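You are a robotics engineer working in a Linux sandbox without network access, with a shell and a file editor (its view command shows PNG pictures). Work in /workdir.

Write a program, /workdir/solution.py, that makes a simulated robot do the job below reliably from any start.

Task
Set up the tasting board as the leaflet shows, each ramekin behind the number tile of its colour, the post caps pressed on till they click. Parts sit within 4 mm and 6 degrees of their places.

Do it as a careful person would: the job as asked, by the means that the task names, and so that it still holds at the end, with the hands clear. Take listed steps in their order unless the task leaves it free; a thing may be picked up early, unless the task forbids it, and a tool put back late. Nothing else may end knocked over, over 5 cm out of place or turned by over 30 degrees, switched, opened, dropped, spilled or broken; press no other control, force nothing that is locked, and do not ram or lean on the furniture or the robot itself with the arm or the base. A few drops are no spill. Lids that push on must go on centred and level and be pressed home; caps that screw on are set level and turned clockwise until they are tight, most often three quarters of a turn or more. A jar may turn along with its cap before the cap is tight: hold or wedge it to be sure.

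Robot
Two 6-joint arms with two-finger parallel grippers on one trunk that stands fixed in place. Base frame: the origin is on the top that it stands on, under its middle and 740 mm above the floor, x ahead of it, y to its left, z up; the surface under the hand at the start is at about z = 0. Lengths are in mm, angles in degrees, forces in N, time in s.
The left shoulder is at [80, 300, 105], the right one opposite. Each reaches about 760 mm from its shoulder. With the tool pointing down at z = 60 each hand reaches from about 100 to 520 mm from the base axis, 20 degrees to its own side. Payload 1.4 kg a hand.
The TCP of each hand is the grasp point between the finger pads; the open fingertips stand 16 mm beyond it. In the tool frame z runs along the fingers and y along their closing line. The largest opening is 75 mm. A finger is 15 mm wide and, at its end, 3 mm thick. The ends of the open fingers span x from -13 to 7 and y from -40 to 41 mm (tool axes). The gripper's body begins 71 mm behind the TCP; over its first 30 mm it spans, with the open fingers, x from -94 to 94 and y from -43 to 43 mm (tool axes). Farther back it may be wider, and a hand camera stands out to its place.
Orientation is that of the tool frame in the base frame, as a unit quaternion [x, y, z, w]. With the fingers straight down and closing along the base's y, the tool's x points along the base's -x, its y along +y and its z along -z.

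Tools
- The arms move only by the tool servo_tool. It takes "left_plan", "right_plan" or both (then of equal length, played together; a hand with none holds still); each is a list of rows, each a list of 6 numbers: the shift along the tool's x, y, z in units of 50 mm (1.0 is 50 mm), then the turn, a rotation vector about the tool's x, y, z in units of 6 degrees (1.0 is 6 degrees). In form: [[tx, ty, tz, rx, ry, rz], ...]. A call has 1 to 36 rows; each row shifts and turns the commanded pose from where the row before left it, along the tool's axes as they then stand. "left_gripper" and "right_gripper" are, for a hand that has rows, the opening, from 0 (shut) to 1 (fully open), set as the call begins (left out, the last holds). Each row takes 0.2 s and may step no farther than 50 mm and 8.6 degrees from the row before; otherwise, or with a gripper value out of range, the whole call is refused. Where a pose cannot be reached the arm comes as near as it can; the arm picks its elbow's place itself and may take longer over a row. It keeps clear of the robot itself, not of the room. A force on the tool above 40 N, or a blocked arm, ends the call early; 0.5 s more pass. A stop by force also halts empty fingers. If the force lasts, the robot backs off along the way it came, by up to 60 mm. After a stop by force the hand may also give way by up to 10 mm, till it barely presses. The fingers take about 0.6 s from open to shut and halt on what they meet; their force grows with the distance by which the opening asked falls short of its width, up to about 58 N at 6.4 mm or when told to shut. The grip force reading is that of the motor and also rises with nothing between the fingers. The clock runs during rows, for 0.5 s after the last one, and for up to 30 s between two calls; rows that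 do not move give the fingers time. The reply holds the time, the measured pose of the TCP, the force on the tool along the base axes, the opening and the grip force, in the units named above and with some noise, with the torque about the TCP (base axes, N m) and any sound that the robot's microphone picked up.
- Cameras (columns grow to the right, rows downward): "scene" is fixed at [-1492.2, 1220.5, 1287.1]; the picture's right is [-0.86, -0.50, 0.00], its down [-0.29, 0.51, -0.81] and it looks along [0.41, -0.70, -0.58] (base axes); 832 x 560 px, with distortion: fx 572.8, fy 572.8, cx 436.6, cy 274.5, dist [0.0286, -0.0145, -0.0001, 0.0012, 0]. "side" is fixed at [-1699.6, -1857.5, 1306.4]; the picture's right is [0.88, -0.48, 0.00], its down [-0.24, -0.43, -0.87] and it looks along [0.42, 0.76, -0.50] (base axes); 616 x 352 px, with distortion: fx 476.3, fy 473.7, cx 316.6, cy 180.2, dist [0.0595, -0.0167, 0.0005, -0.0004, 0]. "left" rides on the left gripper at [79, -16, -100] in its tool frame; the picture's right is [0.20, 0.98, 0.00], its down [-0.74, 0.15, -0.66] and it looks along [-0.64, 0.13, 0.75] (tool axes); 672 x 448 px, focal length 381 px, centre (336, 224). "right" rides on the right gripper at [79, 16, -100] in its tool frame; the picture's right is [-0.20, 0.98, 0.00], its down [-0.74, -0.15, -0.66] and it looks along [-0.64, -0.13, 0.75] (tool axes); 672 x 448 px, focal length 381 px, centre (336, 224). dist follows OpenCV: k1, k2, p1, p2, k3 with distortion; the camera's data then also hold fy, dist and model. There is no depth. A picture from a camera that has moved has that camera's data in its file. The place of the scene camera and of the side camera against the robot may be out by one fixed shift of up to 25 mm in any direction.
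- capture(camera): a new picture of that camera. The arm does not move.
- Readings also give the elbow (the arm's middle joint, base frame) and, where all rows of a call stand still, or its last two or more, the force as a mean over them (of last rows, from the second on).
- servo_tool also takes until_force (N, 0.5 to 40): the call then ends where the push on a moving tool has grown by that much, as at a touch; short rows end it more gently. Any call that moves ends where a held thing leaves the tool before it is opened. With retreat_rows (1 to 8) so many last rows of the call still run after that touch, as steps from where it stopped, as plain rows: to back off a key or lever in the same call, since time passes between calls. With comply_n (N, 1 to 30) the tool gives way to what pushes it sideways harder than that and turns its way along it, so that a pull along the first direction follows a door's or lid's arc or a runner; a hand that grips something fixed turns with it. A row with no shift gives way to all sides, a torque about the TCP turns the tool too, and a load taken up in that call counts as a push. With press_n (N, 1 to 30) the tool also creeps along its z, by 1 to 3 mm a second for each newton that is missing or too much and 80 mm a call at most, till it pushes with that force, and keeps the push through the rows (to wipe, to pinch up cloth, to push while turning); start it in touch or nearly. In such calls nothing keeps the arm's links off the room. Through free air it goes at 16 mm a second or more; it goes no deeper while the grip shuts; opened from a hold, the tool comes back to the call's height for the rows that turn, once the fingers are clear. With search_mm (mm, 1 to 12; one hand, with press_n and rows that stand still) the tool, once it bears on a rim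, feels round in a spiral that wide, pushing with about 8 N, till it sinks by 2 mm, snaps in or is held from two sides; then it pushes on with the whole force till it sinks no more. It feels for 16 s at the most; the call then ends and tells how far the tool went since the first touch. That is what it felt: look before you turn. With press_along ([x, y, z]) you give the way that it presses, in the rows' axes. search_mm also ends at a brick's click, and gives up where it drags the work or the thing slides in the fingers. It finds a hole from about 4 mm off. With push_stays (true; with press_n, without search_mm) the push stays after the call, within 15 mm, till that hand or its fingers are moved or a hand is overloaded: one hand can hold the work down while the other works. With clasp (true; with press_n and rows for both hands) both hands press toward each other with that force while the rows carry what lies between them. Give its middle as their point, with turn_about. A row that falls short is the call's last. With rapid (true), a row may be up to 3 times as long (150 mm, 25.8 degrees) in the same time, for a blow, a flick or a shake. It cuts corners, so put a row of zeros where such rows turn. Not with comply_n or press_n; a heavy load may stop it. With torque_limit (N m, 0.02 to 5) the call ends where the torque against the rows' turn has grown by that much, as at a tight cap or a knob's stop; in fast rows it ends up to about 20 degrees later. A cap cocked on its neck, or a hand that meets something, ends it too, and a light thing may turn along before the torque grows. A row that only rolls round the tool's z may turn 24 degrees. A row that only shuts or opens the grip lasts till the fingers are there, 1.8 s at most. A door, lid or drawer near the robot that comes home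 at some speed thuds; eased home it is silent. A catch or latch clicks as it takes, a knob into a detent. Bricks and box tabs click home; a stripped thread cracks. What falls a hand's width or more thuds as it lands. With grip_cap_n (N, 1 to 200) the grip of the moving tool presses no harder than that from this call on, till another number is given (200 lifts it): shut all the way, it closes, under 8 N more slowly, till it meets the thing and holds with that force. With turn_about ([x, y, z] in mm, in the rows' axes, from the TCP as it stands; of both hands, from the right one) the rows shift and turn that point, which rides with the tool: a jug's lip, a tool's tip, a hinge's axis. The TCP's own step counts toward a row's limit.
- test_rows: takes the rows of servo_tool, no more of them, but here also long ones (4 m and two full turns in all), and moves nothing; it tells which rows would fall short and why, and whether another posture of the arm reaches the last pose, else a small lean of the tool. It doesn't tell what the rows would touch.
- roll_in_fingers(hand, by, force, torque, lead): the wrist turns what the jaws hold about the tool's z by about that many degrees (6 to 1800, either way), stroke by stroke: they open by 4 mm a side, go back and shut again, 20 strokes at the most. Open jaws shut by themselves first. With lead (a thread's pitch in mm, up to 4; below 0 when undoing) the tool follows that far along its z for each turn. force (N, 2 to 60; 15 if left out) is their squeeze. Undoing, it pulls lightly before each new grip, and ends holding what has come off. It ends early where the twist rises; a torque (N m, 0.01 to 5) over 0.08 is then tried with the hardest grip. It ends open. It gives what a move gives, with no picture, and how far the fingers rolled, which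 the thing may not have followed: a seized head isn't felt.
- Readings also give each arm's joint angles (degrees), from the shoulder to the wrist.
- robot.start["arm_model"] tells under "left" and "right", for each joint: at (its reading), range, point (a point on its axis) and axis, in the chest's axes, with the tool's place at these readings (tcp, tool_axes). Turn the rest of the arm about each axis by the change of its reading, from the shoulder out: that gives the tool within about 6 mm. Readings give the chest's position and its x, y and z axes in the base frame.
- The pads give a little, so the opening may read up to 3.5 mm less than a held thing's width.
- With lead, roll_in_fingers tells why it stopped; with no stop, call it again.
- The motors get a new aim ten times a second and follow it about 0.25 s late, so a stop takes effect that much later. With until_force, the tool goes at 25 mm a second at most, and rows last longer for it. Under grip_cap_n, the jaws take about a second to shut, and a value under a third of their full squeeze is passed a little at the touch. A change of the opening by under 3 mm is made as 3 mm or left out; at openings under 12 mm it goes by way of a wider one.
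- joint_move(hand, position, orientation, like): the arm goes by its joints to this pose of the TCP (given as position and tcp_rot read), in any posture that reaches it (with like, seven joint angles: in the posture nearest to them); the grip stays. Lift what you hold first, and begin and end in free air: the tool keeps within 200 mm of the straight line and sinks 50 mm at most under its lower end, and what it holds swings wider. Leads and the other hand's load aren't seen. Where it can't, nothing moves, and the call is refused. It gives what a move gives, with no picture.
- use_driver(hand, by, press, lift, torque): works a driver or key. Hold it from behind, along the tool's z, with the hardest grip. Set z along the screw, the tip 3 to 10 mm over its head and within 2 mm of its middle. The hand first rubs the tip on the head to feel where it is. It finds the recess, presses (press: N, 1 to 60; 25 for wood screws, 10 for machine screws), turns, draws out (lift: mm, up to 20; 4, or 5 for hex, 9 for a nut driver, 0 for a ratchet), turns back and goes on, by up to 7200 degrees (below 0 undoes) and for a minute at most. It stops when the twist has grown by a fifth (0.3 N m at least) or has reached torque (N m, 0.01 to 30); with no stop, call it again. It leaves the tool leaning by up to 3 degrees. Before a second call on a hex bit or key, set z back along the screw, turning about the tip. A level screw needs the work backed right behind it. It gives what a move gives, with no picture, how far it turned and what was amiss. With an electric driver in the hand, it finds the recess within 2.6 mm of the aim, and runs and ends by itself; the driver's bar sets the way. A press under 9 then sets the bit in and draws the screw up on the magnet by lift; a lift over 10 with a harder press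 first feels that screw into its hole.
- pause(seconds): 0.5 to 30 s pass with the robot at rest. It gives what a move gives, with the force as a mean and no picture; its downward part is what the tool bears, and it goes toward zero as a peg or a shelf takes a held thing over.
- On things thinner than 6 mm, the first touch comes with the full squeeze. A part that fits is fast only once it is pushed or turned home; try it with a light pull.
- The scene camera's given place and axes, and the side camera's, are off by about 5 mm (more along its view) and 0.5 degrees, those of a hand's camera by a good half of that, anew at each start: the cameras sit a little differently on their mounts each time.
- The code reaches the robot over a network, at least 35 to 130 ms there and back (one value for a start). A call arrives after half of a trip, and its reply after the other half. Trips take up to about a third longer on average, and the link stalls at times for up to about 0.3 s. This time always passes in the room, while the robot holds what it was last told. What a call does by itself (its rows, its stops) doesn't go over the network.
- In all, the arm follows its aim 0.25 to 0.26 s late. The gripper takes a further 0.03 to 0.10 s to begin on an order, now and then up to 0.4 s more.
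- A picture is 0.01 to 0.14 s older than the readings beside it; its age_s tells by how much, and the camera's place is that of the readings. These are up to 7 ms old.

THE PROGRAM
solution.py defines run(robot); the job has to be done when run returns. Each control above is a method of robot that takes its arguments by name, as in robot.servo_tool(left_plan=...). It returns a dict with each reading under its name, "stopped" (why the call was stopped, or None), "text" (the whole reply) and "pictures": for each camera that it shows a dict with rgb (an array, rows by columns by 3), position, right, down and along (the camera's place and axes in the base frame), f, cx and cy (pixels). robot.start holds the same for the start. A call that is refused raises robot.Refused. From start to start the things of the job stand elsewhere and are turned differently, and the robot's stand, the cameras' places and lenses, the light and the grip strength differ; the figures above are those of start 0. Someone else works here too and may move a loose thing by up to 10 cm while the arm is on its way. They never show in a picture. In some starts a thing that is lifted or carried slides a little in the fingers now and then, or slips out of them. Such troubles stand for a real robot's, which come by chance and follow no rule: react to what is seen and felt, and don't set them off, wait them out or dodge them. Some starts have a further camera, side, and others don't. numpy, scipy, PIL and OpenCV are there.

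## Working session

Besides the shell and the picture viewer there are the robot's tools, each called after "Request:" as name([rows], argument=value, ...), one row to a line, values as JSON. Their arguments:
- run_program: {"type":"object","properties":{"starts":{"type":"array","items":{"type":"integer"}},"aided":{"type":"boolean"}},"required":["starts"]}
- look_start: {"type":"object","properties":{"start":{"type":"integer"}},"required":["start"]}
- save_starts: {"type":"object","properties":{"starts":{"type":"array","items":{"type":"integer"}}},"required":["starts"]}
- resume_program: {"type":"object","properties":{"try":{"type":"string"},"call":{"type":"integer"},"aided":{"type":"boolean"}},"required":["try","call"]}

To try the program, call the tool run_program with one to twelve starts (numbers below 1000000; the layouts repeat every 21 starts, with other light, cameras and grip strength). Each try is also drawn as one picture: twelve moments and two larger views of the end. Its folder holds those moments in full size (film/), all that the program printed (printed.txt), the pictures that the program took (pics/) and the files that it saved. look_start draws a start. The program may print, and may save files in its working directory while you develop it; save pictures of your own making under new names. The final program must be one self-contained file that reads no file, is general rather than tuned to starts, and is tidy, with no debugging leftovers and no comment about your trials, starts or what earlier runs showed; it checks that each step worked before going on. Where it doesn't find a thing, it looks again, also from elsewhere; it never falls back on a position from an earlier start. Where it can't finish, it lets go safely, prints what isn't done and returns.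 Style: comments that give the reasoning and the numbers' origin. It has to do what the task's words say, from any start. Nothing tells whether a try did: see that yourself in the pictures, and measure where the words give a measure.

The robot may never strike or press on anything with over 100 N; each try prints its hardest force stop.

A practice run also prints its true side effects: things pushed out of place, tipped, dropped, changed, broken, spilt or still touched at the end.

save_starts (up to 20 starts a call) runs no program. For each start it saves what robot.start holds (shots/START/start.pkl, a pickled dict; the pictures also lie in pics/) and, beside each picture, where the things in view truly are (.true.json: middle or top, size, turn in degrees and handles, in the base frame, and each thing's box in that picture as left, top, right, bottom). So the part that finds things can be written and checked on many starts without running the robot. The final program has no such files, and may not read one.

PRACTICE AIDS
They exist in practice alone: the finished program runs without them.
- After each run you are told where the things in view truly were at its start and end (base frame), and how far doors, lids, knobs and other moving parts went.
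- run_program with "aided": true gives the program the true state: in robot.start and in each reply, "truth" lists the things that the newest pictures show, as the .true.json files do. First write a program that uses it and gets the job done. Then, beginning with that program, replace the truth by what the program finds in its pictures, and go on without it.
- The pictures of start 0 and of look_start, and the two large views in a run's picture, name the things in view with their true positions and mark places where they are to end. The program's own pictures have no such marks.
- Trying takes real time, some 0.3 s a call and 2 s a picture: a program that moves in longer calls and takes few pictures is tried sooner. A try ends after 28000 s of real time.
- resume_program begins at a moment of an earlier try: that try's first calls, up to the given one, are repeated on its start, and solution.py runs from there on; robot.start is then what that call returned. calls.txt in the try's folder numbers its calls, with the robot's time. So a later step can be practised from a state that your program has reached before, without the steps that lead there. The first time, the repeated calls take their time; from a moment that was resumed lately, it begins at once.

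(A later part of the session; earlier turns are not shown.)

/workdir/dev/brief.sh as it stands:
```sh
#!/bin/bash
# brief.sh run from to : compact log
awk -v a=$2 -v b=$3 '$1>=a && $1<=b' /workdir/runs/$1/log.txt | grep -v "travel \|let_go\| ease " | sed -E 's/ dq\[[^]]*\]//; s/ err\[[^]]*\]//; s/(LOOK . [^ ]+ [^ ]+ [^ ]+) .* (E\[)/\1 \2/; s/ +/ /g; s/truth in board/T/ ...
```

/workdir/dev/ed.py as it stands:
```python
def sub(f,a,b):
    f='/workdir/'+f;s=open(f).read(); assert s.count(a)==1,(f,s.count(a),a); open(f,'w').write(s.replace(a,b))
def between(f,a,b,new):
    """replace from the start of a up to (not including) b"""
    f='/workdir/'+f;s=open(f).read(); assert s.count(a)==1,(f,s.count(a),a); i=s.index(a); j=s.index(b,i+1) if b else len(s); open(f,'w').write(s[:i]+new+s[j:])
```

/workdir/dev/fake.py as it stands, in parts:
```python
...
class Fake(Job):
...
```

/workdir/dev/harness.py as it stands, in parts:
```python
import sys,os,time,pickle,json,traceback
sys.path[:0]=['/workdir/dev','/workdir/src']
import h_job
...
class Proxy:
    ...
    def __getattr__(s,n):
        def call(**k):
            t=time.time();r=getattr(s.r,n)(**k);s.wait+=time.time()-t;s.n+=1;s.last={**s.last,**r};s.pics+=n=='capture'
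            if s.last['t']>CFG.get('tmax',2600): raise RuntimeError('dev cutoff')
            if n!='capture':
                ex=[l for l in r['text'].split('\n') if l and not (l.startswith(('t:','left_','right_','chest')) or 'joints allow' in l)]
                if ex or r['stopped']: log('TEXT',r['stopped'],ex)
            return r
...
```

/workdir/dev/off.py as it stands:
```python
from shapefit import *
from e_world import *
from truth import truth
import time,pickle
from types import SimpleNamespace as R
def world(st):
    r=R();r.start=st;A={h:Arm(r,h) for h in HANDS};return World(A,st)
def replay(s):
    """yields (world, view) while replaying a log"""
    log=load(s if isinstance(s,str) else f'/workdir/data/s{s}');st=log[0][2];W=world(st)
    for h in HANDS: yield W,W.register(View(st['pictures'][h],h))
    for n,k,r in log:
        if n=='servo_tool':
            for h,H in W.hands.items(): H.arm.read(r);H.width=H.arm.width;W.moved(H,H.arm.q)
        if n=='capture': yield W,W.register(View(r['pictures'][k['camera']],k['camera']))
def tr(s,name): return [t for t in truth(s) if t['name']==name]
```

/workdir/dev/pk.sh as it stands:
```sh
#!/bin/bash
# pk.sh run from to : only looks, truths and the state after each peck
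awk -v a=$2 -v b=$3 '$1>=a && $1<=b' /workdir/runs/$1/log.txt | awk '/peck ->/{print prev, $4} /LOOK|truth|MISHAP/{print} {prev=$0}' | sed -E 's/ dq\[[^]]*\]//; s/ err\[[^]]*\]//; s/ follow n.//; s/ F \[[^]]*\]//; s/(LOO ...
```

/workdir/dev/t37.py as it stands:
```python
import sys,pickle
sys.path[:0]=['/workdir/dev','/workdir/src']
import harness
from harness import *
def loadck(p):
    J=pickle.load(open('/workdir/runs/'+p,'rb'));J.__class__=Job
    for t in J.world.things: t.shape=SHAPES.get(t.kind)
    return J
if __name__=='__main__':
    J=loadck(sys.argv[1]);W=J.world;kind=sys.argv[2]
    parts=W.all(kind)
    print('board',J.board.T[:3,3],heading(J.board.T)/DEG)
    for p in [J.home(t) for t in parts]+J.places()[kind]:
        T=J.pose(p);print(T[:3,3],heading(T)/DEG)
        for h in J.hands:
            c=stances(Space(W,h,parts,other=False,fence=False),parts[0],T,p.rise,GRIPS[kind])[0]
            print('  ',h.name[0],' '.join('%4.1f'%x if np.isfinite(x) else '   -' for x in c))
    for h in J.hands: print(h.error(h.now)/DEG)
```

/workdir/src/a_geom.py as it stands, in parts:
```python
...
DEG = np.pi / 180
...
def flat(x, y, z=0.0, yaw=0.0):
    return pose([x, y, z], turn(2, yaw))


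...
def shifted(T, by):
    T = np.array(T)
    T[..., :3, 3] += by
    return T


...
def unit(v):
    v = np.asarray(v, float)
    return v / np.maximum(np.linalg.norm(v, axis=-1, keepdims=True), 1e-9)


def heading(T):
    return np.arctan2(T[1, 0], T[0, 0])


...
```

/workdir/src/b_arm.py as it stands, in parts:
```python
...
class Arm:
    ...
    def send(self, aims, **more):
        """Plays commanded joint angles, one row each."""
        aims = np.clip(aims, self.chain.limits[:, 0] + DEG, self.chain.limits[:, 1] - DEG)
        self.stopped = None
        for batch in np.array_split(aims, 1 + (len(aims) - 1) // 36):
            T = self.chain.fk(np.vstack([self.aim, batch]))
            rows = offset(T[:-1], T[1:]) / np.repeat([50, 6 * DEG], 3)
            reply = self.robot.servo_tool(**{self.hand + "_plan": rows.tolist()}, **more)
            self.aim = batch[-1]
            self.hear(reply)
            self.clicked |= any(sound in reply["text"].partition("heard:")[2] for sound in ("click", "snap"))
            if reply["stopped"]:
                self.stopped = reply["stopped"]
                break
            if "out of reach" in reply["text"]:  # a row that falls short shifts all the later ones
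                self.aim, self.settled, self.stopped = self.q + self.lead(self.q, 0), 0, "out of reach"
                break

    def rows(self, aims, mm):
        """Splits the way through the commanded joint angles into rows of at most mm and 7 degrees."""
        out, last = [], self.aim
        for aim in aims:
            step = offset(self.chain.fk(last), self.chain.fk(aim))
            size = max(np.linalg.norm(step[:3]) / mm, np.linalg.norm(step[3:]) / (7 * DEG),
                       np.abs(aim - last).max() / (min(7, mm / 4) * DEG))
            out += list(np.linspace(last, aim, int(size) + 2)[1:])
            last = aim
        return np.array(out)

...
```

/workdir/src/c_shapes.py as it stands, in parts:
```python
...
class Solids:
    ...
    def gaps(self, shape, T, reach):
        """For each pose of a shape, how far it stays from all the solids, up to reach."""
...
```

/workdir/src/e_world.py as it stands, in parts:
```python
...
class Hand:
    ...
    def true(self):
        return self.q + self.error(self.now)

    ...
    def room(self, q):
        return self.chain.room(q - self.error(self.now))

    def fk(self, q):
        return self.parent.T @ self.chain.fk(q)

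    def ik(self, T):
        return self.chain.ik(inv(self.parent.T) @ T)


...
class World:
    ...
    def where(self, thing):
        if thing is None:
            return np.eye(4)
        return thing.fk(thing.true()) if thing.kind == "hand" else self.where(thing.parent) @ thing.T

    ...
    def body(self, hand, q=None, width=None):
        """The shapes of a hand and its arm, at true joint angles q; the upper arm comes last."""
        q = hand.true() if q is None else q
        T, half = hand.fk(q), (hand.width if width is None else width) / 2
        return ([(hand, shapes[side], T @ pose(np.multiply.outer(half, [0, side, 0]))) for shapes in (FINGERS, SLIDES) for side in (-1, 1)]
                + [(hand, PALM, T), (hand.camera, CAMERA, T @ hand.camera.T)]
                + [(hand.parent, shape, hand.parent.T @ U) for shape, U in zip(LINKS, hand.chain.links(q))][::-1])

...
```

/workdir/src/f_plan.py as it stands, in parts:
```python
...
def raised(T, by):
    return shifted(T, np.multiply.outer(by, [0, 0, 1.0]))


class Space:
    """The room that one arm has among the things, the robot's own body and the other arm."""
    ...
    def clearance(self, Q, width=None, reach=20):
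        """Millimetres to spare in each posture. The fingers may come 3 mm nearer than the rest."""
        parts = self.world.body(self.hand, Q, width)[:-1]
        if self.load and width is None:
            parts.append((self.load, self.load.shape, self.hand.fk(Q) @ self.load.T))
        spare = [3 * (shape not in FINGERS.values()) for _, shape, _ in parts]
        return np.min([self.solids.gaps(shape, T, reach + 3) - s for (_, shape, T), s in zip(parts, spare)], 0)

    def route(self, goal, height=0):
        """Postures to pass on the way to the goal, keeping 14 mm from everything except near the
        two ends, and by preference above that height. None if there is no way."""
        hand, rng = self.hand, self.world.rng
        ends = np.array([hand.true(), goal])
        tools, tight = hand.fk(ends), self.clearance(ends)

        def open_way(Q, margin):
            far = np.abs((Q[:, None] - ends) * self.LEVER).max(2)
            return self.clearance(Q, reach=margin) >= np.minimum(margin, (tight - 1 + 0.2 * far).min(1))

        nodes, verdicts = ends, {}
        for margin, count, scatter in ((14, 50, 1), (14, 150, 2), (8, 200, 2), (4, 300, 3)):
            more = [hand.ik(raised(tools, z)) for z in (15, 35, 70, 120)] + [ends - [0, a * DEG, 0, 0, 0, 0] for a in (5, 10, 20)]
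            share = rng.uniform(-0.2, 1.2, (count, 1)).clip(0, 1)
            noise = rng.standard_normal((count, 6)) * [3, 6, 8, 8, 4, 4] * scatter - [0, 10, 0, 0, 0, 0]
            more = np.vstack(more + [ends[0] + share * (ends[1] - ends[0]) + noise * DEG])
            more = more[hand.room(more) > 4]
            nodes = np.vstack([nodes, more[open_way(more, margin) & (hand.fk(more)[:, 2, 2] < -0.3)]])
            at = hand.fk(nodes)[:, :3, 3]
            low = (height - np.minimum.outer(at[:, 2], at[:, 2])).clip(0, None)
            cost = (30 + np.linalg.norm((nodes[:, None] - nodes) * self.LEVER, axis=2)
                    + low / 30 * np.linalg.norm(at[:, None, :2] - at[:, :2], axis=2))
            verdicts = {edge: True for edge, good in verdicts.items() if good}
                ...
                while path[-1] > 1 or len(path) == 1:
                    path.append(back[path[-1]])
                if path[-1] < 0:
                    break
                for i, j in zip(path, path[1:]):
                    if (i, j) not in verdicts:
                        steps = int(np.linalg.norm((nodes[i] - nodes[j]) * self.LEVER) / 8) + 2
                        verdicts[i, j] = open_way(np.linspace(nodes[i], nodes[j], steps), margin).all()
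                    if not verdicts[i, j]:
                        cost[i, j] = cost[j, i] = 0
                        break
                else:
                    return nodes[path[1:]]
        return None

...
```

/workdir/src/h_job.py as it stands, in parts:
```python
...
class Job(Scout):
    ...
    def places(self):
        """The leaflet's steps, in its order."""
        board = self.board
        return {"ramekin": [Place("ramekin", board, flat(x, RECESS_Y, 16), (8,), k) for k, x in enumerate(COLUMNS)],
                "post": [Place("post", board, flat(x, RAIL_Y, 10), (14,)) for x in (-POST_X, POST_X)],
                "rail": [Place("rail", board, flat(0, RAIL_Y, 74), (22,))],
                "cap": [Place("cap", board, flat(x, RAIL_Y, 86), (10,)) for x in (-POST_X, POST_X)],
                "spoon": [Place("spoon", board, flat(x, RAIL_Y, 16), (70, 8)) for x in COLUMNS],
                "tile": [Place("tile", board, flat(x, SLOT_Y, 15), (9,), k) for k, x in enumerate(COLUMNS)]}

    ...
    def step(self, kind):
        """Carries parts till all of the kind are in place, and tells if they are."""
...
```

```bash
cd /workdir && bash dev/brief.sh 020_start3 105 135 220; ls runs/020_start3 | head -30
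```

```text
105 LOOK l ramekin3:81/98 post:80/83 board:77/80 E[-0.13 0.48 0.01 | -0.08 -0.01 -0.00] sig[0.13 0.12 0.05]
105 T [112.67 -5.52 33. ] yaw -21.0 est [113.55 -5.74 33.06]
105 ==== PLAN ramekin t=198 real=389 wait=306 pics=31
105 take left ramekin2 grip(w52 p47)
106 l follow n7 F [10 2 2] 
107 LOOK l ramekin2:79/103 
108 l follow n1 F [4 0 0] 
109 l follow n3 F [-3 -1 -1] 
110 LOOK l ramekin2:52/81 
111 l follow n1 F [-4 0 -1] 
112 l follow n1 F [-6 0 -2] 
113 l follow n1 F [ 4 0 -1] 
114 l grip (0, 60) -> 52.6 F [1 0 0] 
115 l follow n1 F [-1 0 -5] 
116 put left ramekin2 at[38. -6. 16.]
116 TROUBLE the left arm finds no way
116 MISHAP the left arm finds no way
117 l grip (0, 60) -> 52.6 F [6 0 0] 
117 unload left ramekin2
117 put left ramekin2 at[38. -6. 16.]
117 TROUBLE the left arm finds no way
117 MISHAP the left arm finds no way
118 l grip (0, 60) -> 52.6 F [5 1 1] 
118 unload left ramekin2
118 put left ramekin2 at[38. -6. 16.]
118 TROUBLE the left arm finds no way
118 MISHAP the left arm finds no way
119 l grip (0, 60) -> 52.6 F [6 1 1] 
119 unload left ramekin2
119 put left ramekin2 at[684. 398. 0.]
120 l follow n1 F [1 0 0] E[-1.35 -0.01 12.19 | -0.00 0.20 0.00]
121 LOOK l ramekin2:51/66 E[-1.00 0.55 13.60 | 0.41 -0.84 -0.00] sig[1.46 1.56 1.01]
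121 T [-333.24 156.51 29. ] yaw -10.0 est [-333.15 158.53 30.91]
122 l follow n1 F [-14 -2 0] E[1.38 2.70 1.16 | -0.01 -0.26 0.00]
123 l push 4 F [2 0 8] E[0.01 2.01 -0.89 | -0.08 -0.01 0.00]
125 LOOK l ramekin2:55/66 E[1.66 2.22 1.29 | 0.17 -1.10 -0.00] sig[1.6 1.99 1.71]
125 T [-333.76 159.47 17. ] yaw -10.0 est [-335.32 160.79 18.6 ]
127 l grip (67.7,) -> 67.3 F [ 0 -1 -1] E[1.66 2.22 1.29 | 0.17 -1.10 -0.00]
128 l follow n3 F [-2 -1 0] E[1.66 2.22 1.29 | 0.17 -1.10 -0.00]
129 LOOK l ramekin2:83/102 E[3.33 1.09 0.98 | 0.31 -0.75 0.00] sig[1.57 1.88 1.31]
129 T [-333.76 159.47 17. ] yaw -10.0 est [-334.46 162.75 18.29]
129 ==== PLAN ramekin t=250 real=475 wait=382 pics=36
129 take left ramekin2 grip(w52 p47)
130 l follow n1 F [8 1 0] 
131 LOOK l ramekin2:76/103 
132 l follow n3 F [6 1 0] 
133 LOOK l ramekin2:52/81(s16) 
134 l follow n1 F [ 2 -1 0] 
135 l follow n1 F [8 0 0] 
calls.txt
ck
film
film.png
log.txt
moves.pkl
ov
pics
printed.txt
solution.py
```

```bash
cd /workdir && cat dev/fake.py dev/t26.py; cat > dev/t42.py <<'EOF'
from fake import *
from t37 import loadck
J=loadck(sys.argv[1]);J.__class__=Fake;J.out='';J.calls=J.looks=0
tr=Fake.travel
def travel(s,hand,goal,*a,**k):
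    try: return tr(s,hand,goal,*a,**k)
    except Trouble:
        W=s.world;ends=np.array([hand.true(),goal]);print(ends/DEG,hand.fk(ends)[:,:3,3],hand.width,hand.room(ends))
        for kw in({},dict(other=False),dict(fence=False)): print(kw,Space(W,hand,**kw).clearance(ends), Space(W,hand,**kw).route(goal) is not None)
        sp=Space(W,hand)
        print([sp.solids.gaps(sh,T,30).round() for _,sh,T in W.body(hand,ends)])
        for t in W.things:
            if t.shape: print(t.kind,W.where(t)[:3,3],round(heading(W.where(t))/DEG))
        raise RuntimeError
Fake.travel=travel
np.set_printoptions(precision=1,suppress=True,linewidth=200)
try: J.step('ramekin');print(J.out)
except RuntimeError: pass
EOF
cd dev; OMP_NUM_THREADS=1 python3 t42.py 020_start3/ck/105.pkl
```

```text
"""kinematic dry run of the whole job: no pictures, perfect arm"""
from t26 import *
import harness
from harness import name
class M: good=True;share=1;sought=100;found=100
class Fake(Job):
    def play(s,hand,action,*a,**k):
        s.calls+=1
        if action=='follow':
            hand.arm.q=np.array(a[0][-1]);s.world.moved(hand,hand.arm.q)
        if action=='grip': hand.width=a[0] if a[0] else s.w
        hand.arm.clicked=True
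    def look(s,hand): s.looks+=1;return {t:M for t in s.world.things if t.shape}
    def take(s,hand,part,grip):
        s.w=grip.width;s.out+=' %s%s%d'%(hand.name[0].upper(),part.kind[:2],np.arccos(min(1,-grip.tool[2,2]))/DEG);return super().take(hand,part,grip)
    def watch(s,*a):
        s.val=0;r=super().watch(*a);s.out+='(%s)'%('--' if r is None else '%.1f'%s.val);return r
    def peer(s,target,worth,*a,**k):
        def w(c,v):
            x=worth(c,v);s.val=max(getattr(s,'val',0),x);return x
        return super().peer(target,w,*a,**k)
    def __setattr__(s,k,v):
        if k=='trouble' and v: s.out+=' !!'+str(v)
        object.__setattr__(s,k,v)
if __name__=='__main__':
  for n in map(int,sys.argv[1:]):
    t0=time.time();J=loadjob(n);J.__class__=Fake;J.out=str(n);J.calls=J.looks=0
    try:
        for kind in J.steps:
            if not J.step(kind): J.out+=' FAILED'
        J.out+=' rev%s'%J.review();J.finish()
    except Exception as e: J.out+=' EXC '+repr(e);import traceback;traceback.print_exc() if not isinstance(e,RuntimeError) else 0
    print(J.out,'calls',J.calls,J.looks,'%.0fs'%(time.time()-t0),flush=True)
from off import *
from h_job import *
def loadjob(s):
    J=Job.__new__(Job);J.world,J.views,J.board=pickle.load(open(f'/workdir/data/w{s}.pkl','rb'));J.hands=list(J.world.hands.values());J.steps=J.places()
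    J.tried=Counter();J.trouble=J.origin=J.target=J.inside=None
    for t in J.world.things: t.seat=None;t.misses=0;t.shape=SHAPES.get(t.kind)
    J.world.turf=[apply(T,s.corners) for t,s,T in J.world.placed() if not t.parent]
    for kind in('ramekin','tile'): J.tell_colours(J.world.all(kind),J.views)
    return J
if __name__=='__main__':
  for s in map(int,sys.argv[1:]):
    t0=time.time();J=loadjob(s);W=J.world;out=str(s)
    for kind in J.steps:
        out+=' |'+kind[:3]
        for _ in range(10):
            try: c=J.plan(kind)
            except Trouble as e: out+=' FAIL';break
            if not c: break
            hand,part,grip,place=c
            out+=' %s%d%s'%(hand.name[0],round(np.sign(-grip.tool[2,0])*np.arccos(min(1,-grip.tool[2,2]))/DEG),'*'*(place not in J.steps[kind]))
            if kind=='spoon' and place in J.steps[kind]: out+='%s>%d'%('f' if grip.width<10 else '',J.steps[kind].index(place))
            if kind=='rail': out+='x%d'%grip.tool[0,3]
            part.parent,part.T=place.parent,place.T
    print(out,'%.0fs'%(time.time()-t0),flush=True)
[[  7.2  57.7  51.8  23.8  84.5  -5.5]
 [-21.4  24.1  99.9  20.  124.4  36.5]] [[678.6 396.7  39.4]
 [455.8  66.4  63.3]] 52.7 [25.1 55.6]
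{} [9. 9.] False
{'other': False} [9. 9.] False
{'fence': False} [9. 9.] False
[array([25., 25.]), array([25., 19.]), array([30., 30.]), array([28., 30.]), array([30., 29.]), array([30., 18.]), array([30., 30.]), array([30., 30.]), array([-33., -32.])]
board [470.2  97.2  -0.1] -100
leaflet [558.4  87.    0. ] -102
rail [219.7  83.1   0.2] -108
tile stand [318.7  84.8  -0.2] -106
tile [349.1 188.6   4.9] -108
tile [328.8 119.4   4.8] -106
tile [308.6  50.2   4.8] -106
tile [288.5 -18.9   4.8] -106
post stand [ 405.6 -106.6    0.1] 166
post [ 441.2 -116.2    6.1] 165
post [370.7 -98.5   6.2] 167
spoon stand [ 381.1 -192.1   -0.1] -8
spoon [ 292.7 -179.8    5.1] 83
spoon [ 352.4 -188.1    4.9] 84
spoon [ 411.8 -196.5    4.8] 82
spoon [ 470.9 -205.1    5.4] 76
ramekin [445.2 -13.7  15.9] -55
ramekin [484.1 210.8  15.9] -10
ramekin [470.7 136.2  15.9] -25
ramekin [684.3 398.2  12. ] 0
cap [427.  336.    0.1] 0
cap [473.8 310.4   0.1] 0
```

View /workdir/runs/020_start3/film.png

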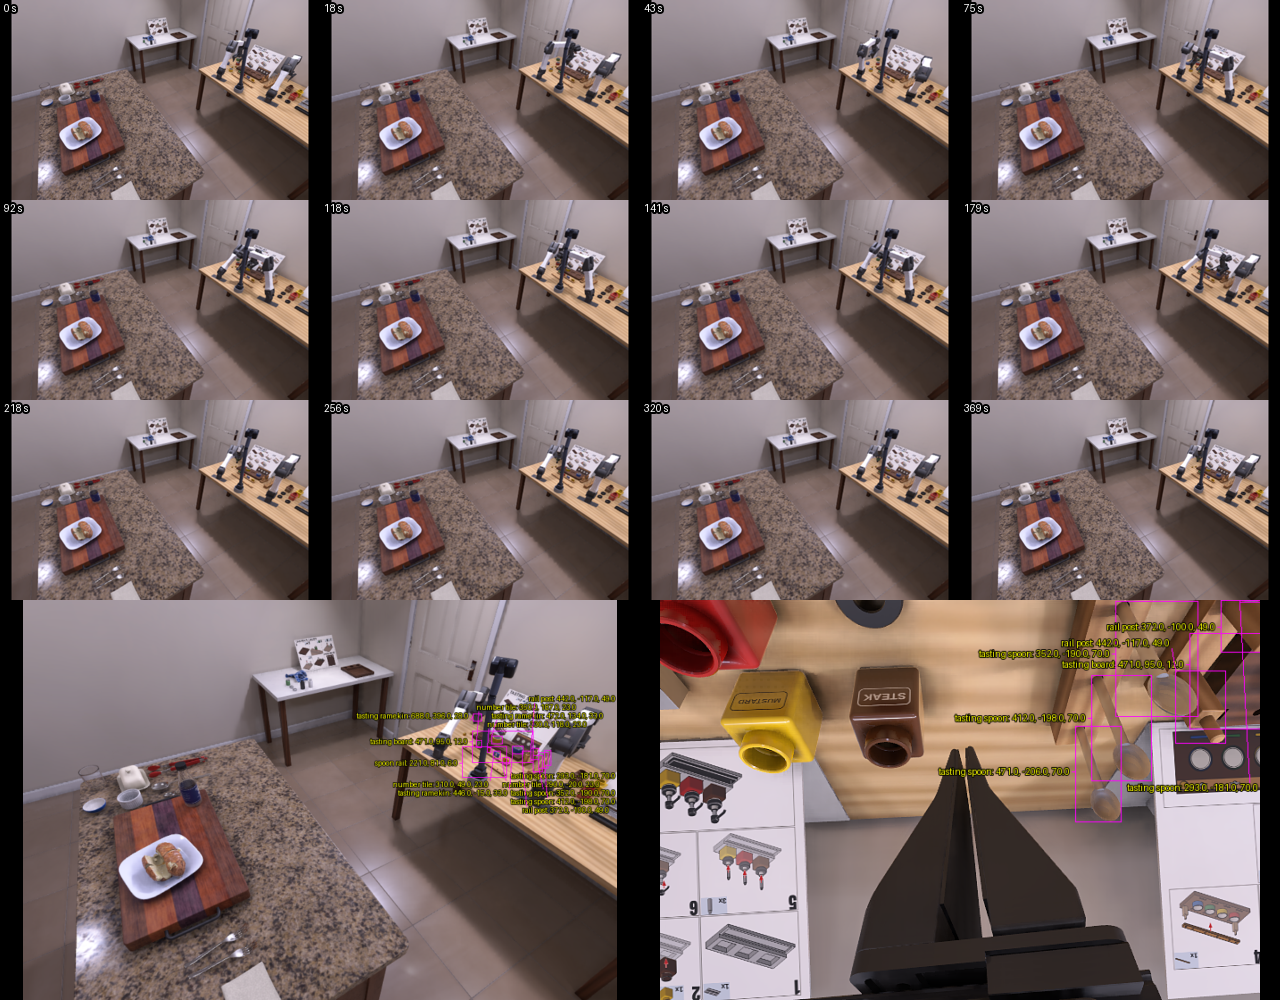

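```bash
cd /workdir && cp -r src src_bak3 && cat > /tmp/e.py <<'EOF'
import sys;sys.path.insert(0,'/workdir/dev')
from ed import *
sub('src/f_plan.py',"""            share = rng.uniform(-0.2, 1.2, (count, 1)).clip(0, 1)
""","""            more += [hand.ik(shifted(raised(tools, z), inward * d)) for z in (35, 100) for d in (70, 140, 220)]
            share = rng.uniform(-0.2, 1.2, (count, 1)).clip(0, 1)
""")
sub('src/f_plan.py',"""        tools, tight = hand.fk(ends), self.clearance(ends)
""","""        tools, tight = hand.fk(ends), self.clearance(ends)
        inward = unit((hand.chain.base - tools[:, :3, 3]) * [1, 1, 0])
""")
sub('src/f_plan.py',"""                    if not verdicts[i, j]:
                        cost[i, j] = cost[j, i] = 0
""","""                    if not verdicts[i, j]:  # other long legs from these two are likely to be barred as well
                        cost[[i, j]] *= 1.05
                        cost[:, [i, j]] *= 1.05
                        cost[i, j] = cost[j, i] = 0
""")
sub('src/b_arm.py',"""        aims = np.clip(aims, self.chain.limits[:, 0] + DEG, self.chain.limits[:, 1] - DEG)
        self.stopped = None
""","""        self.stopped = None
""")
sub('src/b_arm.py',"""        for aim in aims:
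            step =""","""        for aim in np.clip(aims, self.chain.limits[:, 0] + DEG, self.chain.limits[:, 1] - DEG):
            step =""")
sub('dev/harness.py',"('t:','left_','right_','chest')","('t:','left_','right_','chest','stops so far')")
sub('src/h_job.py',"flat(x, SLOT_Y, 15), (9,), k)","flat(x, SLOT_Y, 14), (10,), k)")
EOF
python3 /tmp/e.py; cd dev; for c in 020_start3/ck/105 020_start6/ck/112 020_start9/ck/062; do OMP_NUM_THREADS=1 python3 t42.py $c.pkl; done; grep -n "steps farther" ../runs/020_start*/log.txt | head -5
```

```text
 Lra47
 Lra35
 Lra17 Lra30 Lra0
../runs/020_start10/log.txt:921:636     TROUBLE the right arm stopped: row 2 steps farther than a row can; nothing moved
../runs/020_start10/log.txt:922:636 MISHAP the right arm stopped: row 2 steps farther than a row can; nothing moved
../runs/020_start10/log.txt:930:638     TROUBLE the right arm stopped: row 2 steps farther than a row can; nothing moved
../runs/020_start10/log.txt:931:638 MISHAP the right arm stopped: row 2 steps farther than a row can; nothing moved
../runs/020_start10/log.txt:943:642     TROUBLE the left arm stopped: row 2 steps farther than a row can; nothing moved
```

```bash
cd /workdir && sed -n '905,945p' runs/020_start10/log.txt | cut -c1-260
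```

```text
630 MISHAP the rail can't be found
630 seek rail
630   find rail
631     l follow n1 dq[0. 0. 0. 0. 0. 0.] err[0. 0. 0. 0. 0. 0.] F [-3  0 -1] 
632     LOOK l board:104/131 tile0:71/86 tile2:72/82 tileS:69/75 ramekin1:51/72 ramekin0:47/55 tile3:38/41 tile1:24/29  
632     locate rail
632     locate -> (0.0, array([ 772.66, -306.94]))
633     l follow n1 dq[ 48.99  59.74 -56.64 -12.64  29.37  28.82] err[-0.1   0.14  0.07 -0.43 -0.14  0.04] F [1 1 0] 
634     LOOK l post:67/94 ramekin3:64/76 postS:63/76 ramekin2:65/76~ board:64/66  
634     locate rail
634     locate -> (0.0, array([ 838.93, -197.55]))
635     l follow n1 dq[0. 0. 0. 0. 0. 0.] err[ 0.04  0.01 -0.03  0.03  0.05 -0.1 ] F [-2  1 -2] 
636     LOOK l post:67/93 postS:63/76 ramekin3:60/76 ramekin2:65/77 board:62/65  
636     locate rail
636     locate -> (0.0, array([822.64,  69.54]))
636     r follow n1 dq[  63.32    5.84   -1.11    0.06  -36.11 -150.86] err[-63.32  -5.84   1.11  -0.06  36.11 150.86] F [ 0 -1  1] 
636     TROUBLE the right arm stopped: row 2 steps farther than a row can; nothing moved
636 MISHAP the right arm stopped: row 2 steps farther than a row can; nothing moved
636 seek rail
636   find rail
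637     l follow n1 dq[-26.28  -9.12   7.19  17.84   1.09  40.47] err[-0.04  0.14 -0.05 -0.    0.15 -0.1 ] F [-2  3 -4] 
638     LOOK l postS:73/81 spoonS:53/64 spoon:40/54 tile1:49/49 spoon:33/38 ramekin3:33/35 board:29/29  
638     locate rail
638     locate -> (np.float64(0.61), array([ 284.1 , -689.81]))
638     r follow n1 dq[  70.89   32.42  -35.75    0.13  -33.29 -139.79] err[-70.89 -32.42  35.75  -0.13  33.29 139.79] F [ 1 -1  1] 
638     TROUBLE the right arm stopped: row 2 steps farther than a row can; nothing moved
638 MISHAP the right arm stopped: row 2 steps farther than a row can; nothing moved
638 seek rail
638   find rail
639     l follow n1 dq[ -9.07 -26.06  34.25 -25.84 -10.86 -37.46] err[-0.34  0.34 -0.46  0.46 -0.35 -0.12] F [-1  1 -2] 
640     LOOK l postS:79/95 board:65/83 ramekin3:64/76 post:49/55 tile1:40/41 ramekin2:28/32~ tileS:9/15!  
640     locate rail
640     locate -> (np.float64(0.61), array([-280.12, -374.25]))
641     r follow n1 dq[0. 0. 0. 0. 0. 0.] err[0. 0. 0. 0. 0. 0.] F [1 0 0] 
642     LOOK r   
642     locate rail
642     locate -> (np.float64(0.5), array([ 559.01, -385.56]))
642     l follow n1 dq[199.96 -26.61  14.74  24.36 -46.95 -96.61] err[-199.96   26.61  -14.74  -24.36   46.95   96.61] F [-1  1 -1] 
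642     TROUBLE the left arm stopped: row 2 steps farther than a row can; nothing moved
642 MISHAP the left arm stopped: row 2 steps farther than a row can; nothing moved
642 seek rail
```

```bash
cd /workdir && grep -n "PLAN\|MISHAP" runs/020_start10/log.txt | cut -c1-120 | sed -n '5,22p'; bash dev/pk.sh 020_start10 255 440 170
```

```text
218:144 ==== PLAN ramekin t=282 real=542 wait=465 pics=36
219:144 ==== PLAN post t=282 real=542 wait=465 pics=36
266:176 ==== PLAN post t=343 real=658 wait=578 pics=43
314:209 ==== PLAN post t=412 real=762 wait=679 pics=50
315:209 ==== PLAN rail t=412 real=762 wait=679 pics=50
604:437 MISHAP the rail doesn't go all the way down
612:440 MISHAP the right arm finds no way
777:567 MISHAP the right arm can't reach
829:594 MISHAP the rail can't be found
867:612 MISHAP the rail can't be found
905:630 MISHAP the rail can't be found
922:636 MISHAP the right arm stopped: row 2 steps farther than a row can; nothing moved
931:638 MISHAP the right arm stopped: row 2 steps farther than a row can; nothing moved
944:642 MISHAP the left arm stopped: row 2 steps farther than a row can; nothing moved
983:661 MISHAP the rail can't be found
996:665 MISHAP the right arm stopped: row 2 steps farther than a row can; nothing moved
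1001:665   MISHAP the left arm stopped: row 2 steps farther than a row can; nothing moved
1005:665   MISHAP the left arm stopped: row 2 steps farther than a row can; nothing moved
256 r E[-0.0 -2.4 14.1 | -1.0 3.4 0.0] False
259 LOOK r ramekin1:73/85 ramekin0:53/74 board:54/60 cap:40/40~ E[-0.9 -2.5 29.7 | 0.5 -0.6 0.4]
259 T [ -0.8 48.9 111. ] yaw 1.0 est [ -1.0 49.3 109.7]
261 LOOK l ramekin2:61/69 post:58/65 post:50/67 ramekin1:54/70 E[0.1 -0.3 30.3 | 0.9 -0.7 0.1]
261 T [ -0.8 48.9 111. ] yaw 1.0 est [ 0.1 51.5 110.3]
271 r E[2.1 -1.4 19.4 | -0.1 1.0 0.2] False
282 r E[-2.8 0.5 19.6 | 0.0 0.1 0.0] False
294 r E[-5.3 1.4 19.4 | -0.2 -1.3 0.6] False
299 LOOK r ramekin1:74/86 ramekin0:63/73~ board:52/58 cap:40/40 E[-3.5 -2.8 26.6 | -0.0 2.0 0.1]
299 T [ -3.8 47.9 108. ] yaw 1.0 est [ -3.3 49.2 106.6]
301 LOOK l ramekin2:60/70 ramekin1:56/69 post:43/65 post:59/62 E[-3.0 -0.9 27.0 | 0.2 2.1 -0.1]
301 T [ -3.8 47.9 108. ] yaw 1.0 est [ -2.8 51.0 107.0]
311 r E[-3.8 1.3 19.7 | 0.1 0.5 0.2] False
322 r E[1.0 0.7 9.8 | -0.7 6.3 0.4] False
332 r E[-3.5 2.5 20.1 | 0.1 0.7 0.2] False
335 LOOK r ramekin1:77/86(s16) ramekin0:62/74~ board:57/62 cap:40/40~ E[-1.4 -4.3 23.0 | -0.4 -0.9 0.5]
335 T [ -0.8 46.9 105. ] yaw 1.0 est [ -1.5 47.6 103.0]
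337 LOOK l ramekin2:61/70 post:64/65 ramekin1:54/68 board:60/63~ E[0.2 -2.4 23.6 | -0.2 -1.0 0.5]
337 T [ -0.8 46.9 105. ] yaw 1.0 est [ 0.1 49.6 103.6]
347 r E[-0.8 2.1 23.0 | 0.2 -1.2 -0.2] False
357 r E[-0.0 1.9 21.2 | -0.0 -1.1 -0.1] False
368 r E[-0.6 2.6 22.4 | 0.1 -1.8 -0.3] False
372 LOOK r ramekin1:69/81~ ramekin0:67/76 board:49/55~ cap:40/40 E[-6.0 -3.4 30.3 | 0.5 2.0 0.4]
372 T [ -4.8 47.9 113. ] yaw 1.0 est [ -5.8 48.5 110.3]
374 LOOK l ramekin2:59/70 post:53/68 post:57/66 ramekin1:56/66~ E[-4.9 -3.4 32.0 | 0.9 1.9 0.2]
374 T [ -4.8 47.9 113. ] yaw 1.0 est [ -4.7 48.4 112.0]
384 r E[-0.6 2.5 19.9 | -0.0 1.2 0.2] False
395 r E[3.3 1.8 19.9 | -0.4 1.2 0.0] False
406 r E[-1.4 1.3 20.1 | 0.0 1.3 -0.0] False
409 LOOK r ramekin1:72/83 ramekin0:63/73 board:50/62~ cap:40/40(s15) E[-4.4 -1.3 29.1 | 0.6 -0.8 0.7]
409 T [ -1.8 49.9 113. ] yaw 1.0 est [ -4.4 50.6 109.1]
411 LOOK l board:133/141 post:76/81 post:56/71(s15) ramekin2:61/70~ E[-1.0 -1.1 32.4 | 0.5 -0.9 0.1]
411 T [ -1.8 49.9 113. ] yaw 1.0 est [ -1.1 50.8 112.4]
421 r E[-2.0 4.6 21.9 | 0.1 0.6 -0.0] False
432 r E[-3.2 1.4 13.7 | -1.5 0.6 -0.0] True
437 LOOK r ramekin1:72/80 board:59/63~ ramekin0:52/68~ cap:40/40 E[-5.0 -0.9 7.7 | 0.6 4.3 0.4]
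437 T [-0.9 51.9 91. ] yaw 1.0 est [-4.5 50.9 87.7]
437 MISHAP the rail doesn't go all the way down
440 MISHAP the right arm finds no way
```

```bash
cd /workdir && awk '$1>=209 && $1<=283' runs/020_start10/log.txt | cut -c1-330 | sed -E 's/ +/ /g'
```

```text
209 LOOK l post:63/74 E[0.01 0.00 0.00 | -0.17 -0.05 -0.37] sig[0.11 0.11 0.07]
209 truth in board [-155.92 51.29 53. ] yaw 90.0 est [-156.02 52.13 52.9 ]
209 ==== PLAN post t=412 real=762 wait=679 pics=50
209 ==== PLAN rail t=412 real=762 wait=679 pics=50
209 take right rail grip(w24 p35)
209 travel right 150 39
210 r follow n5 dq[ 13.63 -29.23 50.31 -36.89 22.88 57.97] err[-0.02 0.11 -0.16 0.58 0.29 0.04] F [2 2 1] 
211 r grip (39,) -> 39.1 F [0 0 1] 
212 LOOK r board:87/100 rail:78/97 tile1:71/91 tile3:73/75 ramekin1:52/59~ tileS:48/49 ramekin2:39/48~ tile0:52/55 tile2:30/31 
213 r follow n2 dq[ 0.87 2.83 1.09 -5.02 0.05 0.81] err[-0.09 0.05 -0.4 0.62 -0.02 -0.46] F [2 1 0] 
214 LOOK r rail:83/99 board:79/96 tile3:72/77 tile1:54/63~ tile0:48/50 tileS:48/48 ramekin1:27/36 tile2:21/26 ramekin2:19/24 
215 r follow n1 dq[ 0.26 0.54 1.04 -1.72 -0.1 0.49] err[ 0.02 -0.23 0.17 -0.18 0.1 0.06] F [-1 -1 0] 
216 r grip (0, 60) -> 22.8 F [-1 0 1] 
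217 r follow n1 dq[-0.21 -1.21 -1.63 2.96 -0.01 -0.05] err[-0.16 0.38 0.1 0.13 -0.1 -0.07] F [ 0 2 -6] 
218 r ease F [2 1 0] 
218 put right rail at[ 0. 52. 74.]
218 travel right 0
218 make_room left
219 l follow n3 dq[ 31.33 -14.26 -16.82 66.35 24.73 17.91] err[-0.4 -0.55 0.44 -0.44 -0.12 -0.62] F [1 0 1] E[3.23 -180.41 -65.42 | -0.38 -0.46 -8.65]
220 r follow n5 dq[-15.39 36.88 -77.7 51.55 -9.82 -25.01] err[-0. -0.48 1.18 -0.16 0.4 0.04] F [-6 -1 -4] E[-0.18 -3.84 31.94 | -0.37 -0.49 0.13]
221 LOOK r ramekin1:78/86 ramekin0:66/73 board:55/59 cap:40/40 tileS:16/19 tile2:12/12 rail:90/93 E[0.89 -3.97 30.47 | -0.49 -0.52 0.02] sig[0.36 0.47 0.37]
221 truth in board [ 1.16 48.03 112. ] yaw 0.0 est [ 0.84 48.08 110.47]
222 r follow n1 dq[-0.21 -0.97 2.37 -2.76 -0.3 -0.12] err[ 0.04 -0.11 0.65 -0.13 0.01 0.09] F [-8 -2 -5] E[0.36 -1.62 27.59 | 0.35 0.19 -0.03]
223 LOOK r ramekin1:77/86 ramekin0:64/72 board:59/60 cap:40/40 tileS:10/13! rail:86/93 E[1.17 -0.15 26.63 | 0.47 0.27 -0.19] sig[0.45 0.47 0.38]
223 truth in board [ 2.09 52.04 108. ] yaw 0.0 est [ 1.2 51.8 106.63]
223 watch right rail at[ 0. 52. 74.] 22
224 l follow n3 dq[-52.29 23.22 12.22 -66.42 -26.87 -33.29] err[-0.26 -0.49 1.11 -1.38 -0.24 0.21] F [-2 1 -2] E[1.23 -0.10 26.66 | 0.48 0.27 -0.19]
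225 LOOK l ramekin2:57/70 ramekin1:56/68(s15) post:50/63 post:57/65 board:58/63~ ramekin3:50/60~ ramekin0:47/53~ spoonS:9/13! rail:54/56 E[3.60 2.80 26.98 | 0.72 0.22 -0.49] sig[0.86 0.52 0.21]
225 truth in board [ 2.09 52.04 108. ] yaw 0.0 est [ 3.62 54.73 106.98]
226 r follow n1 dq[-0.87 -2.85 5.54 -4.26 -3.99 -0.5 ] err[-0.04 -0.17 0.18 0.4 1.08 0.09] F [2 0 0] E[3.79 -1.00 29.34 | 0.87 3.22 -0.10]
227 r follow n1 dq[ 0.28 0.3 -0.47 -0.17 -0.79 -0.1 ] err[ 0.09 0.47 -0.63 0.17 0.52 -0.09] F [11 3 5] E[0.03 1.29 28.69 | 1.11 3.56 0.34]
228 r follow n1 dq[-0.4 -0.55 1.01 -0.5 -0.81 0.11] err[-0.01 0.38 -0.62 0.47 0.18 -0.04] F [3 2 2] E[0.45 0.13 29.20 | 0.69 4.05 0.27]
229 r follow n1 dq[-0. -0.35 0.59 -0.46 -0.19 0.05] err[ 0.12 0.03 -0.17 0.18 -0.1 0.07] F [6 2 2] E[-0.53 -0.99 30.54 | 0.70 4.39 0.33]
230 r follow n1 dq[ 0.02 -0.02 0.01 0. 0.36 -0.11] err[ 0.12 0.02 -0. 0.01 0.34 0.1 ] F [3 1 2] E[0.76 -0.27 29.77 | 0.95 3.83 0.19]
231 r follow n1 dq[-0.27 -0.01 0.14 -0.19 -0.6 -0.09] err[ 0.1 -0.06 0.75 -0.54 0.19 0.02] F [-7 -2 -5] E[0.34 -0.66 26.72 | 0.76 4.09 0.29]
232 r follow n1 dq[-0.11 -0.01 -0.73 0.54 -0.2 -0.01] err[-0. 0.08 -0.2 0.85 -0.7 -0.21] F [7 2 4] E[-0.58 -4.05 30.72 | 0.04 4.63 0.67]
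233 r follow n1 dq[ 0.69 0.8 -1.77 0.81 2.19 0.28] err[ 0.16 -0.01 0.4 -0.49 -0.06 0.11] F [-5 -2 -4] E[-1.64 -1.00 28.39 | 0.84 2.95 0.42]
234 r follow n1 dq[-0.58 -0.32 0.48 -0.25 -0.59 -0.17] err[-0.05 -0.43 1.54 -1.12 -0.35 0.11] F [-4 -2 -3] E[-0.16 -1.70 26.77 | 0.66 3.76 0.33]
234 peck right rail at[ 0. 52. 74.] 22
235 r follow n1 dq[0. 1.96 0. 0. 0. 0. ] err[ 0.01 -0.58 -0.42 -0.22 -0.1 -0.02] F [-8 -3 -2] E[-1.36 0.16 17.31 | -0.12 3.50 0.35]
235 peck -> False
236 r follow n1 dq[-0.25 -1.45 0.01 0.38 -0.37 -0.1 ] err[ 0. -0.16 -0.04 -0.11 -0.12 0.12] F [ 1 0 -1] E[-0.63 -0.31 31.75 | 1.02 4.53 0.31]
237 r follow n1 dq[ 0.4 0.46 -0.75 0.8 0.79 -0.1 ] err[-0.2 -0.08 0.15 -0.18 -0.07 0.07] F [-6 -2 -4] E[0.74 0.01 29.99 | 0.88 3.79 0.18]
238 r follow n1 dq[-0.21 -0.18 0.61 -0.53 -0.61 -0.07] err[ 0.09 0. 0.3 -0.07 -0.2 -0.11] F [-3 -2 -3] E[-0.57 -1.57 28.36 | 0.58 4.38 0.50]
239 r follow n1 dq[ 0.17 0. -0.49 0.3 0.48 0.13] err[-0.01 -0.02 -0.23 0.18 -0.1 -0. ] F [-7 -3 -5] E[-0.49 -0.89 31.49 | 0.89 4.22 0.39]
240 r follow n1 dq[-0.26 -0.02 0.48 -0.43 -0.17 -0.01] err[ 0.06 0.06 -0.4 0.28 0.01 -0.01] F [4 1 1] E[-0.43 -0.48 31.00 | 0.87 4.33 0.38]
241 r follow n1 dq[-0.01 -0.03 0.31 -0.19 0.14 0.01] err[-0.02 -0.01 -0.14 0.07 -0.14 -0.02] F [-5 -2 -3] E[-0.31 -0.53 30.57 | 0.86 4.33 0.38]
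242 r follow n1 dq[ 0. -0.02 0.15 -0.08 0.13 0.04] err[-0.03 0.03 -0.15 0.08 -0.13 -0.05] F [ 0 0 -1] E[-0.12 -0.40 30.47 | 0.86 4.32 0.36]
243 r follow n1 dq[ 0.21 -0.01 0.16 -0.09 0.12 0.05] err[ 0.03 0.02 0.42 -0.13 -0.02 0.07] F [-3 -1 -3] E[-0.05 -1.86 27.37 | 0.48 4.09 0.32]
244 r follow n1 dq[-0.26 -0.03 -0.4 0.08 -0.14 -0.09] err[-0.01 0.01 -0.72 0.42 0.11 0.11] F [4 1 1] E[-0.12 0.32 32.95 | 1.04 4.37 0.23]
244 peck right rail at[ 0. 52. 74.] 22
245 r follow n1 dq[0. 2.72 0. 0. 0. 0. ] err[ 0.04 -0.52 0.7 -0.7 -0.95 0. ] F [-11 -4 -2] E[-2.50 -1.08 12.50 | -1.38 4.21 0.43]
245 peck -> False
246 r follow n1 dq[ 0. -2. 0. 0. 0. 0.] err[-0.04 -0.34 -0.19 0.44 0.04 -0.09] F [6 2 2] E[-2.08 -1.75 32.93 | 0.66 5.08 0.57]
247 r follow n1 dq[ 0.76 0.79 -1.29 0.74 2.09 0.59] err[-0.11 0.48 -0.12 0.11 0.12 -0.09] F [-1 0 -2] E[-0.48 0.48 26.03 | 0.52 2.91 -0.06]
248 r follow n1 dq[ 0.04 -0.41 0.13 -0.2 -0.34 0.08] err[ 0.04 0.38 -0.19 0.25 0.15 0.2 ] F [ 0 0 -2] E[-1.47 -0.38 26.84 | 0.34 3.06 -0.15]
249 r follow n1 dq[-0.34 -0.61 0.69 -0.66 -0.48 -0.24] err[ 0.04 0.63 -0.09 0.43 0. -0.15] F [4 2 1] E[-1.30 -1.36 24.22 | 0.01 3.28 0.15]
250 r follow n1 dq[-0.18 -0.89 0.68 -0.93 -0.41 0.16] err[-0.01 0.36 -0.72 0.22 -0.1 -0.06] F [2 1 0] E[-2.55 1.41 30.63 | 0.95 4.27 0.09]
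251 r follow n1 dq[-0.04 -0.43 0.9 -0.39 -0.05 0.06] err[-0.08 -0.62 0.41 -0.53 -0.2 0.13] F [4 1 0] E[-2.01 0.67 33.64 | 1.36 4.76 -0.05]
252 r follow n1 dq[ 0.87 1.71 -2.96 2.66 1.95 -0.09] err[ 0.03 -0.26 0.05 -0.15 -0.07 0. ] F [4 1 1] E[-2.35 0.15 31.89 | 1.13 2.74 0.09]
253 r follow n1 dq[-0.37 -0. 0.53 -0.35 -0.38 -0. ] err[ 0.06 0.01 -0.52 0.38 0.03 0.05] F [3 1 2] E[-2.24 0.02 32.04 | 0.95 2.96 0.04]
254 r follow n1 dq[-0.25 -0.34 1.35 -1.05 -0.56 -0.09] err[ 0.05 -0.08 0.16 -0.15 0.09 0.06] F [7 3 1] E[-1.86 -0.03 29.72 | 0.92 3.42 0.02]
255 r follow n1 dq[-0.31 -0.4 0.93 -0.77 -0.84 -0.08] err[ 0. 0.06 -0.14 0.23 0.08 -0.12] F [10 4 3] E[-1.33 -0.09 29.80 | 0.82 4.11 0.10]
255 peck right rail at[ 0. 52. 74.] 22
256 r follow n1 dq[0. 2.32 0. 0. 0. 0. ] err[-0.06 -1.21 1.24 -0.46 -0.14 0.01] F [-2 -1 4] E[-0.02 -2.44 14.17 | -1.00 3.41 0.00]
256 peck -> False
257 r follow n1 dq[ 0. -1.8 0. 0. 0. 0. ] err[-0.06 -0.38 -0.44 0.3 -0.07 -0.03] F [ 0 0 -2] E[-0.18 -1.83 34.85 | 1.18 4.49 0.09]
258 r follow n1 dq[ 1.43 3.6 -6.45 4.91 3.82 0.12] err[-0.08 -0.37 0.25 -0.01 0.09 -0.11] F [-5 -2 -4] E[1.11 -0.12 31.41 | 0.93 0.34 -0.03]
259 LOOK r ramekin1:73/85 ramekin0:53/74 board:54/60 cap:40/40~ rail:85/93 E[-0.95 -2.57 29.76 | 0.56 -0.66 0.40] sig[0.54 0.49 0.44]
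259 truth in board [ -0.86 48.99 111. ] yaw 1.0 est [ -1.02 49.37 109.76]
259 watch right rail at[ 0. 52. 74.] 22
260 l follow n1 dq[0. 0. 0. 0. 0. 0.] err[0. 0. 0. 0. 0. 0.] F [-1 2 -1] E[-1.11 -2.61 29.80 | 0.58 -0.65 0.43]
261 LOOK l ramekin2:61/69 post:58/65 post:50/67 ramekin1:54/70 board:58/62~ ramekin3:50/60 ramekin0:44/53 spoonS:10/12! rail:56/57 E[0.19 -0.32 30.33 | 0.91 -0.70 0.17] sig[0.62 0.33 0.18]
261 truth in board [ -0.86 48.99 111. ] yaw 1.0 est [ 0.11 51.59 110.32]
262 r follow n1 dq[-0.85 -1.77 3.6 -2.37 -1.6 -0.19] err[-0.13 0.36 -0.31 0.55 -0.22 -0.07] F [-4 -2 -4] E[3.32 -1.90 29.28 | 0.44 0.82 0.05]
263 r follow n1 dq[ 3.39 6.45 -14.06 10.58 8.74 0.83] err[-0.07 -0.63 -0.15 -1.19 -1.22 -0.05] F [0 0 0] E[-1.75 1.56 38.94 | 2.40 -5.99 0.19]
264 r follow n1 dq[ -5.57 -10.62 24.88 -18.52 -14.78 -1.13] err[-0.05 -1.31 0.31 0.13 0.49 0.02] F [0 0 1] E[4.78 -2.92 38.80 | 2.05 8.34 0.19]
265 r follow n1 dq[ 6.03 12.44 -24.77 19.71 15.9 1.17] err[-0.14 -0.14 -1.01 -1.07 -1.6 0.11] F [6 3 4] E[-3.56 1.16 38.60 | 2.31 -6.01 0.24]
266 r follow n1 dq[ -5.79 -11.04 25.6 -18.85 -14.86 -1.31] err[ 0.04 -0.44 -0.39 0.33 0.45 0.14] F [2 1 2] E[2.98 -2.16 35.27 | 1.58 8.29 0.24]
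267 r follow n1 dq[ 5.9 11.53 -24.03 19.5 15.97 1.04] err[-0.14 -0.32 -0.25 -0.27 -0.78 -0.08] F [-7 -3 -3] E[1.48 -2.58 35.12 | 1.57 -7.33 0.24]
268 r follow n1 dq[-2.6 -5.09 11.86 -8.81 -6.45 -0.55] err[-0.03 0.2 0.44 0.09 -0.12 -0.12] F [5 2 1] E[2.85 -3.59 26.39 | 0.31 -1.13 0.21]
269 r follow n1 dq[-0.66 -1.61 2.72 -2.63 -1.94 -0.12] err[-0.09 0.09 -0.44 0.33 0.6 -0.09] F [2 0 1] E[3.91 -0.41 30.50 | 1.28 0.68 0.05]
270 r follow n1 dq[-0.07 -0.4 1.11 -0.87 -1.04 0.09] err[-0.05 0.38 -1.16 0.94 0.28 -0.08] F [3 1 1] E[2.80 -1.24 31.67 | 0.97 1.34 0.16]
270 peck right rail at[ 0. 52. 74.] 22
271 r follow n1 dq[0. 2.57 0. 0. 0. 0. ] err[ 0.05 -1.56 0.84 -0.76 -0.19 0.03] F [-11 -4 4] E[2.18 -1.46 19.40 | -0.17 1.01 0.20]
271 peck -> False
272 r follow n1 dq[ 0. -1.18 0. 0. 0. 0. ] err[-0.01 0.28 0.82 0.2 -0.15 -0.04] F [11 4 5] E[3.37 -5.02 22.87 | -0.26 1.12 0.26]
273 r follow n1 dq[ 0.82 0.56 -3. 1.3 1.77 0.78] err[ 0.22 -0.54 1.56 -0.35 0.46 -0.17] F [ 0 0 -1] E[2.20 -5.18 26.91 | 0.69 -0.55 0.03]
274 r follow n1 dq[-0.45 0.34 -1.15 0.05 -0.69 0.18] err[ 0.01 -0.12 1.18 0.47 -0.71 -0.09] F [-4 -1 -3] E[1.62 -8.37 25.54 | -0.65 0.23 0.10]
275 r follow n1 dq[ -2.85 -4.87 10.23 -10.16 -7.5 -0.38] err[-0.04 -1.14 0.85 -0.77 0.3 0.19] F [-8 -3 -4] E[2.03 -2.05 35.84 | 2.07 8.84 -0.05]
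276 r follow n1 dq[ 0.83 2.46 -3.77 3.04 1.48 -0.01] err[-0.06 0.21 -0.03 0.66 1.01 -0.26] F [-2 -1 -1] E[4.14 -1.34 26.76 | 0.72 5.73 -0.23]
277 r follow n1 dq[ 4.13 8. -17.77 13.73 10.54 1.07] err[-0.21 -0.63 0.11 -1.66 -1.84 0.02] F [-5 -3 -1] E[-6.29 2.74 37.51 | 1.96 -2.47 0.01]
278 r follow n1 dq[ 1. 1.99 -3.37 4.54 4.23 -0.02] err[ 0. -0.59 0.83 -1.81 -0.8 0.03] F [6 3 5] E[-2.59 0.43 33.49 | 2.07 -6.11 -0.01]
279 r follow n1 dq[ -5.65 -10.39 23.31 -17.8 -14.93 -1.02] err[-0.03 -1.12 0.72 -0.36 0.36 0.22] F [-9 -3 -2] E[2.64 -3.41 35.68 | 1.78 8.68 -0.10]
280 r follow n1 dq[ 1.9 4.79 -8.66 6.56 4.48 0.22] err[ 0.08 1.14 -0.93 0.95 0.55 -0.04] F [9 2 4] E[0.43 0.08 23.88 | -0.04 2.84 -0.28]
281 r follow n1 dq[ 1.22 0.53 -3.19 3.01 3.17 -0.01] err[ 0.02 0.62 -1.04 0.35 -0.34 -0. ] F [4 1 2] E[-1.56 -0.57 30.37 | 0.87 0.29 0.07]
281 peck right rail at[ 0. 52. 74.] 22
282 r follow n1 dq[0. 2.44 0. 0. 0. 0. ] err[ 0. -1.41 0.64 -0.95 -0.3 0.11] F [ 0 -1 6] E[-2.86 0.57 19.64 | 0.06 0.16 0.06]
282 peck -> False
283 r follow n1 dq[ 0. -1.15 0. 0. 0. 0. ] err[ 0. 0.67 0.19 0.37 0.06 -0.08] F [11 4 6] E[-1.89 -1.20 22.69 | 0.12 0.12 0.11]
```

```bash
cd /workdir && python3 -c "
import cv2,numpy as np
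a=[cv2.imread('runs/020_start10/ov/%03d.jpg'%n) for n in (259,261)]
cv2.imwrite('/tmp/a.png',np.vstack(a))"
```

```text
(no output)
```

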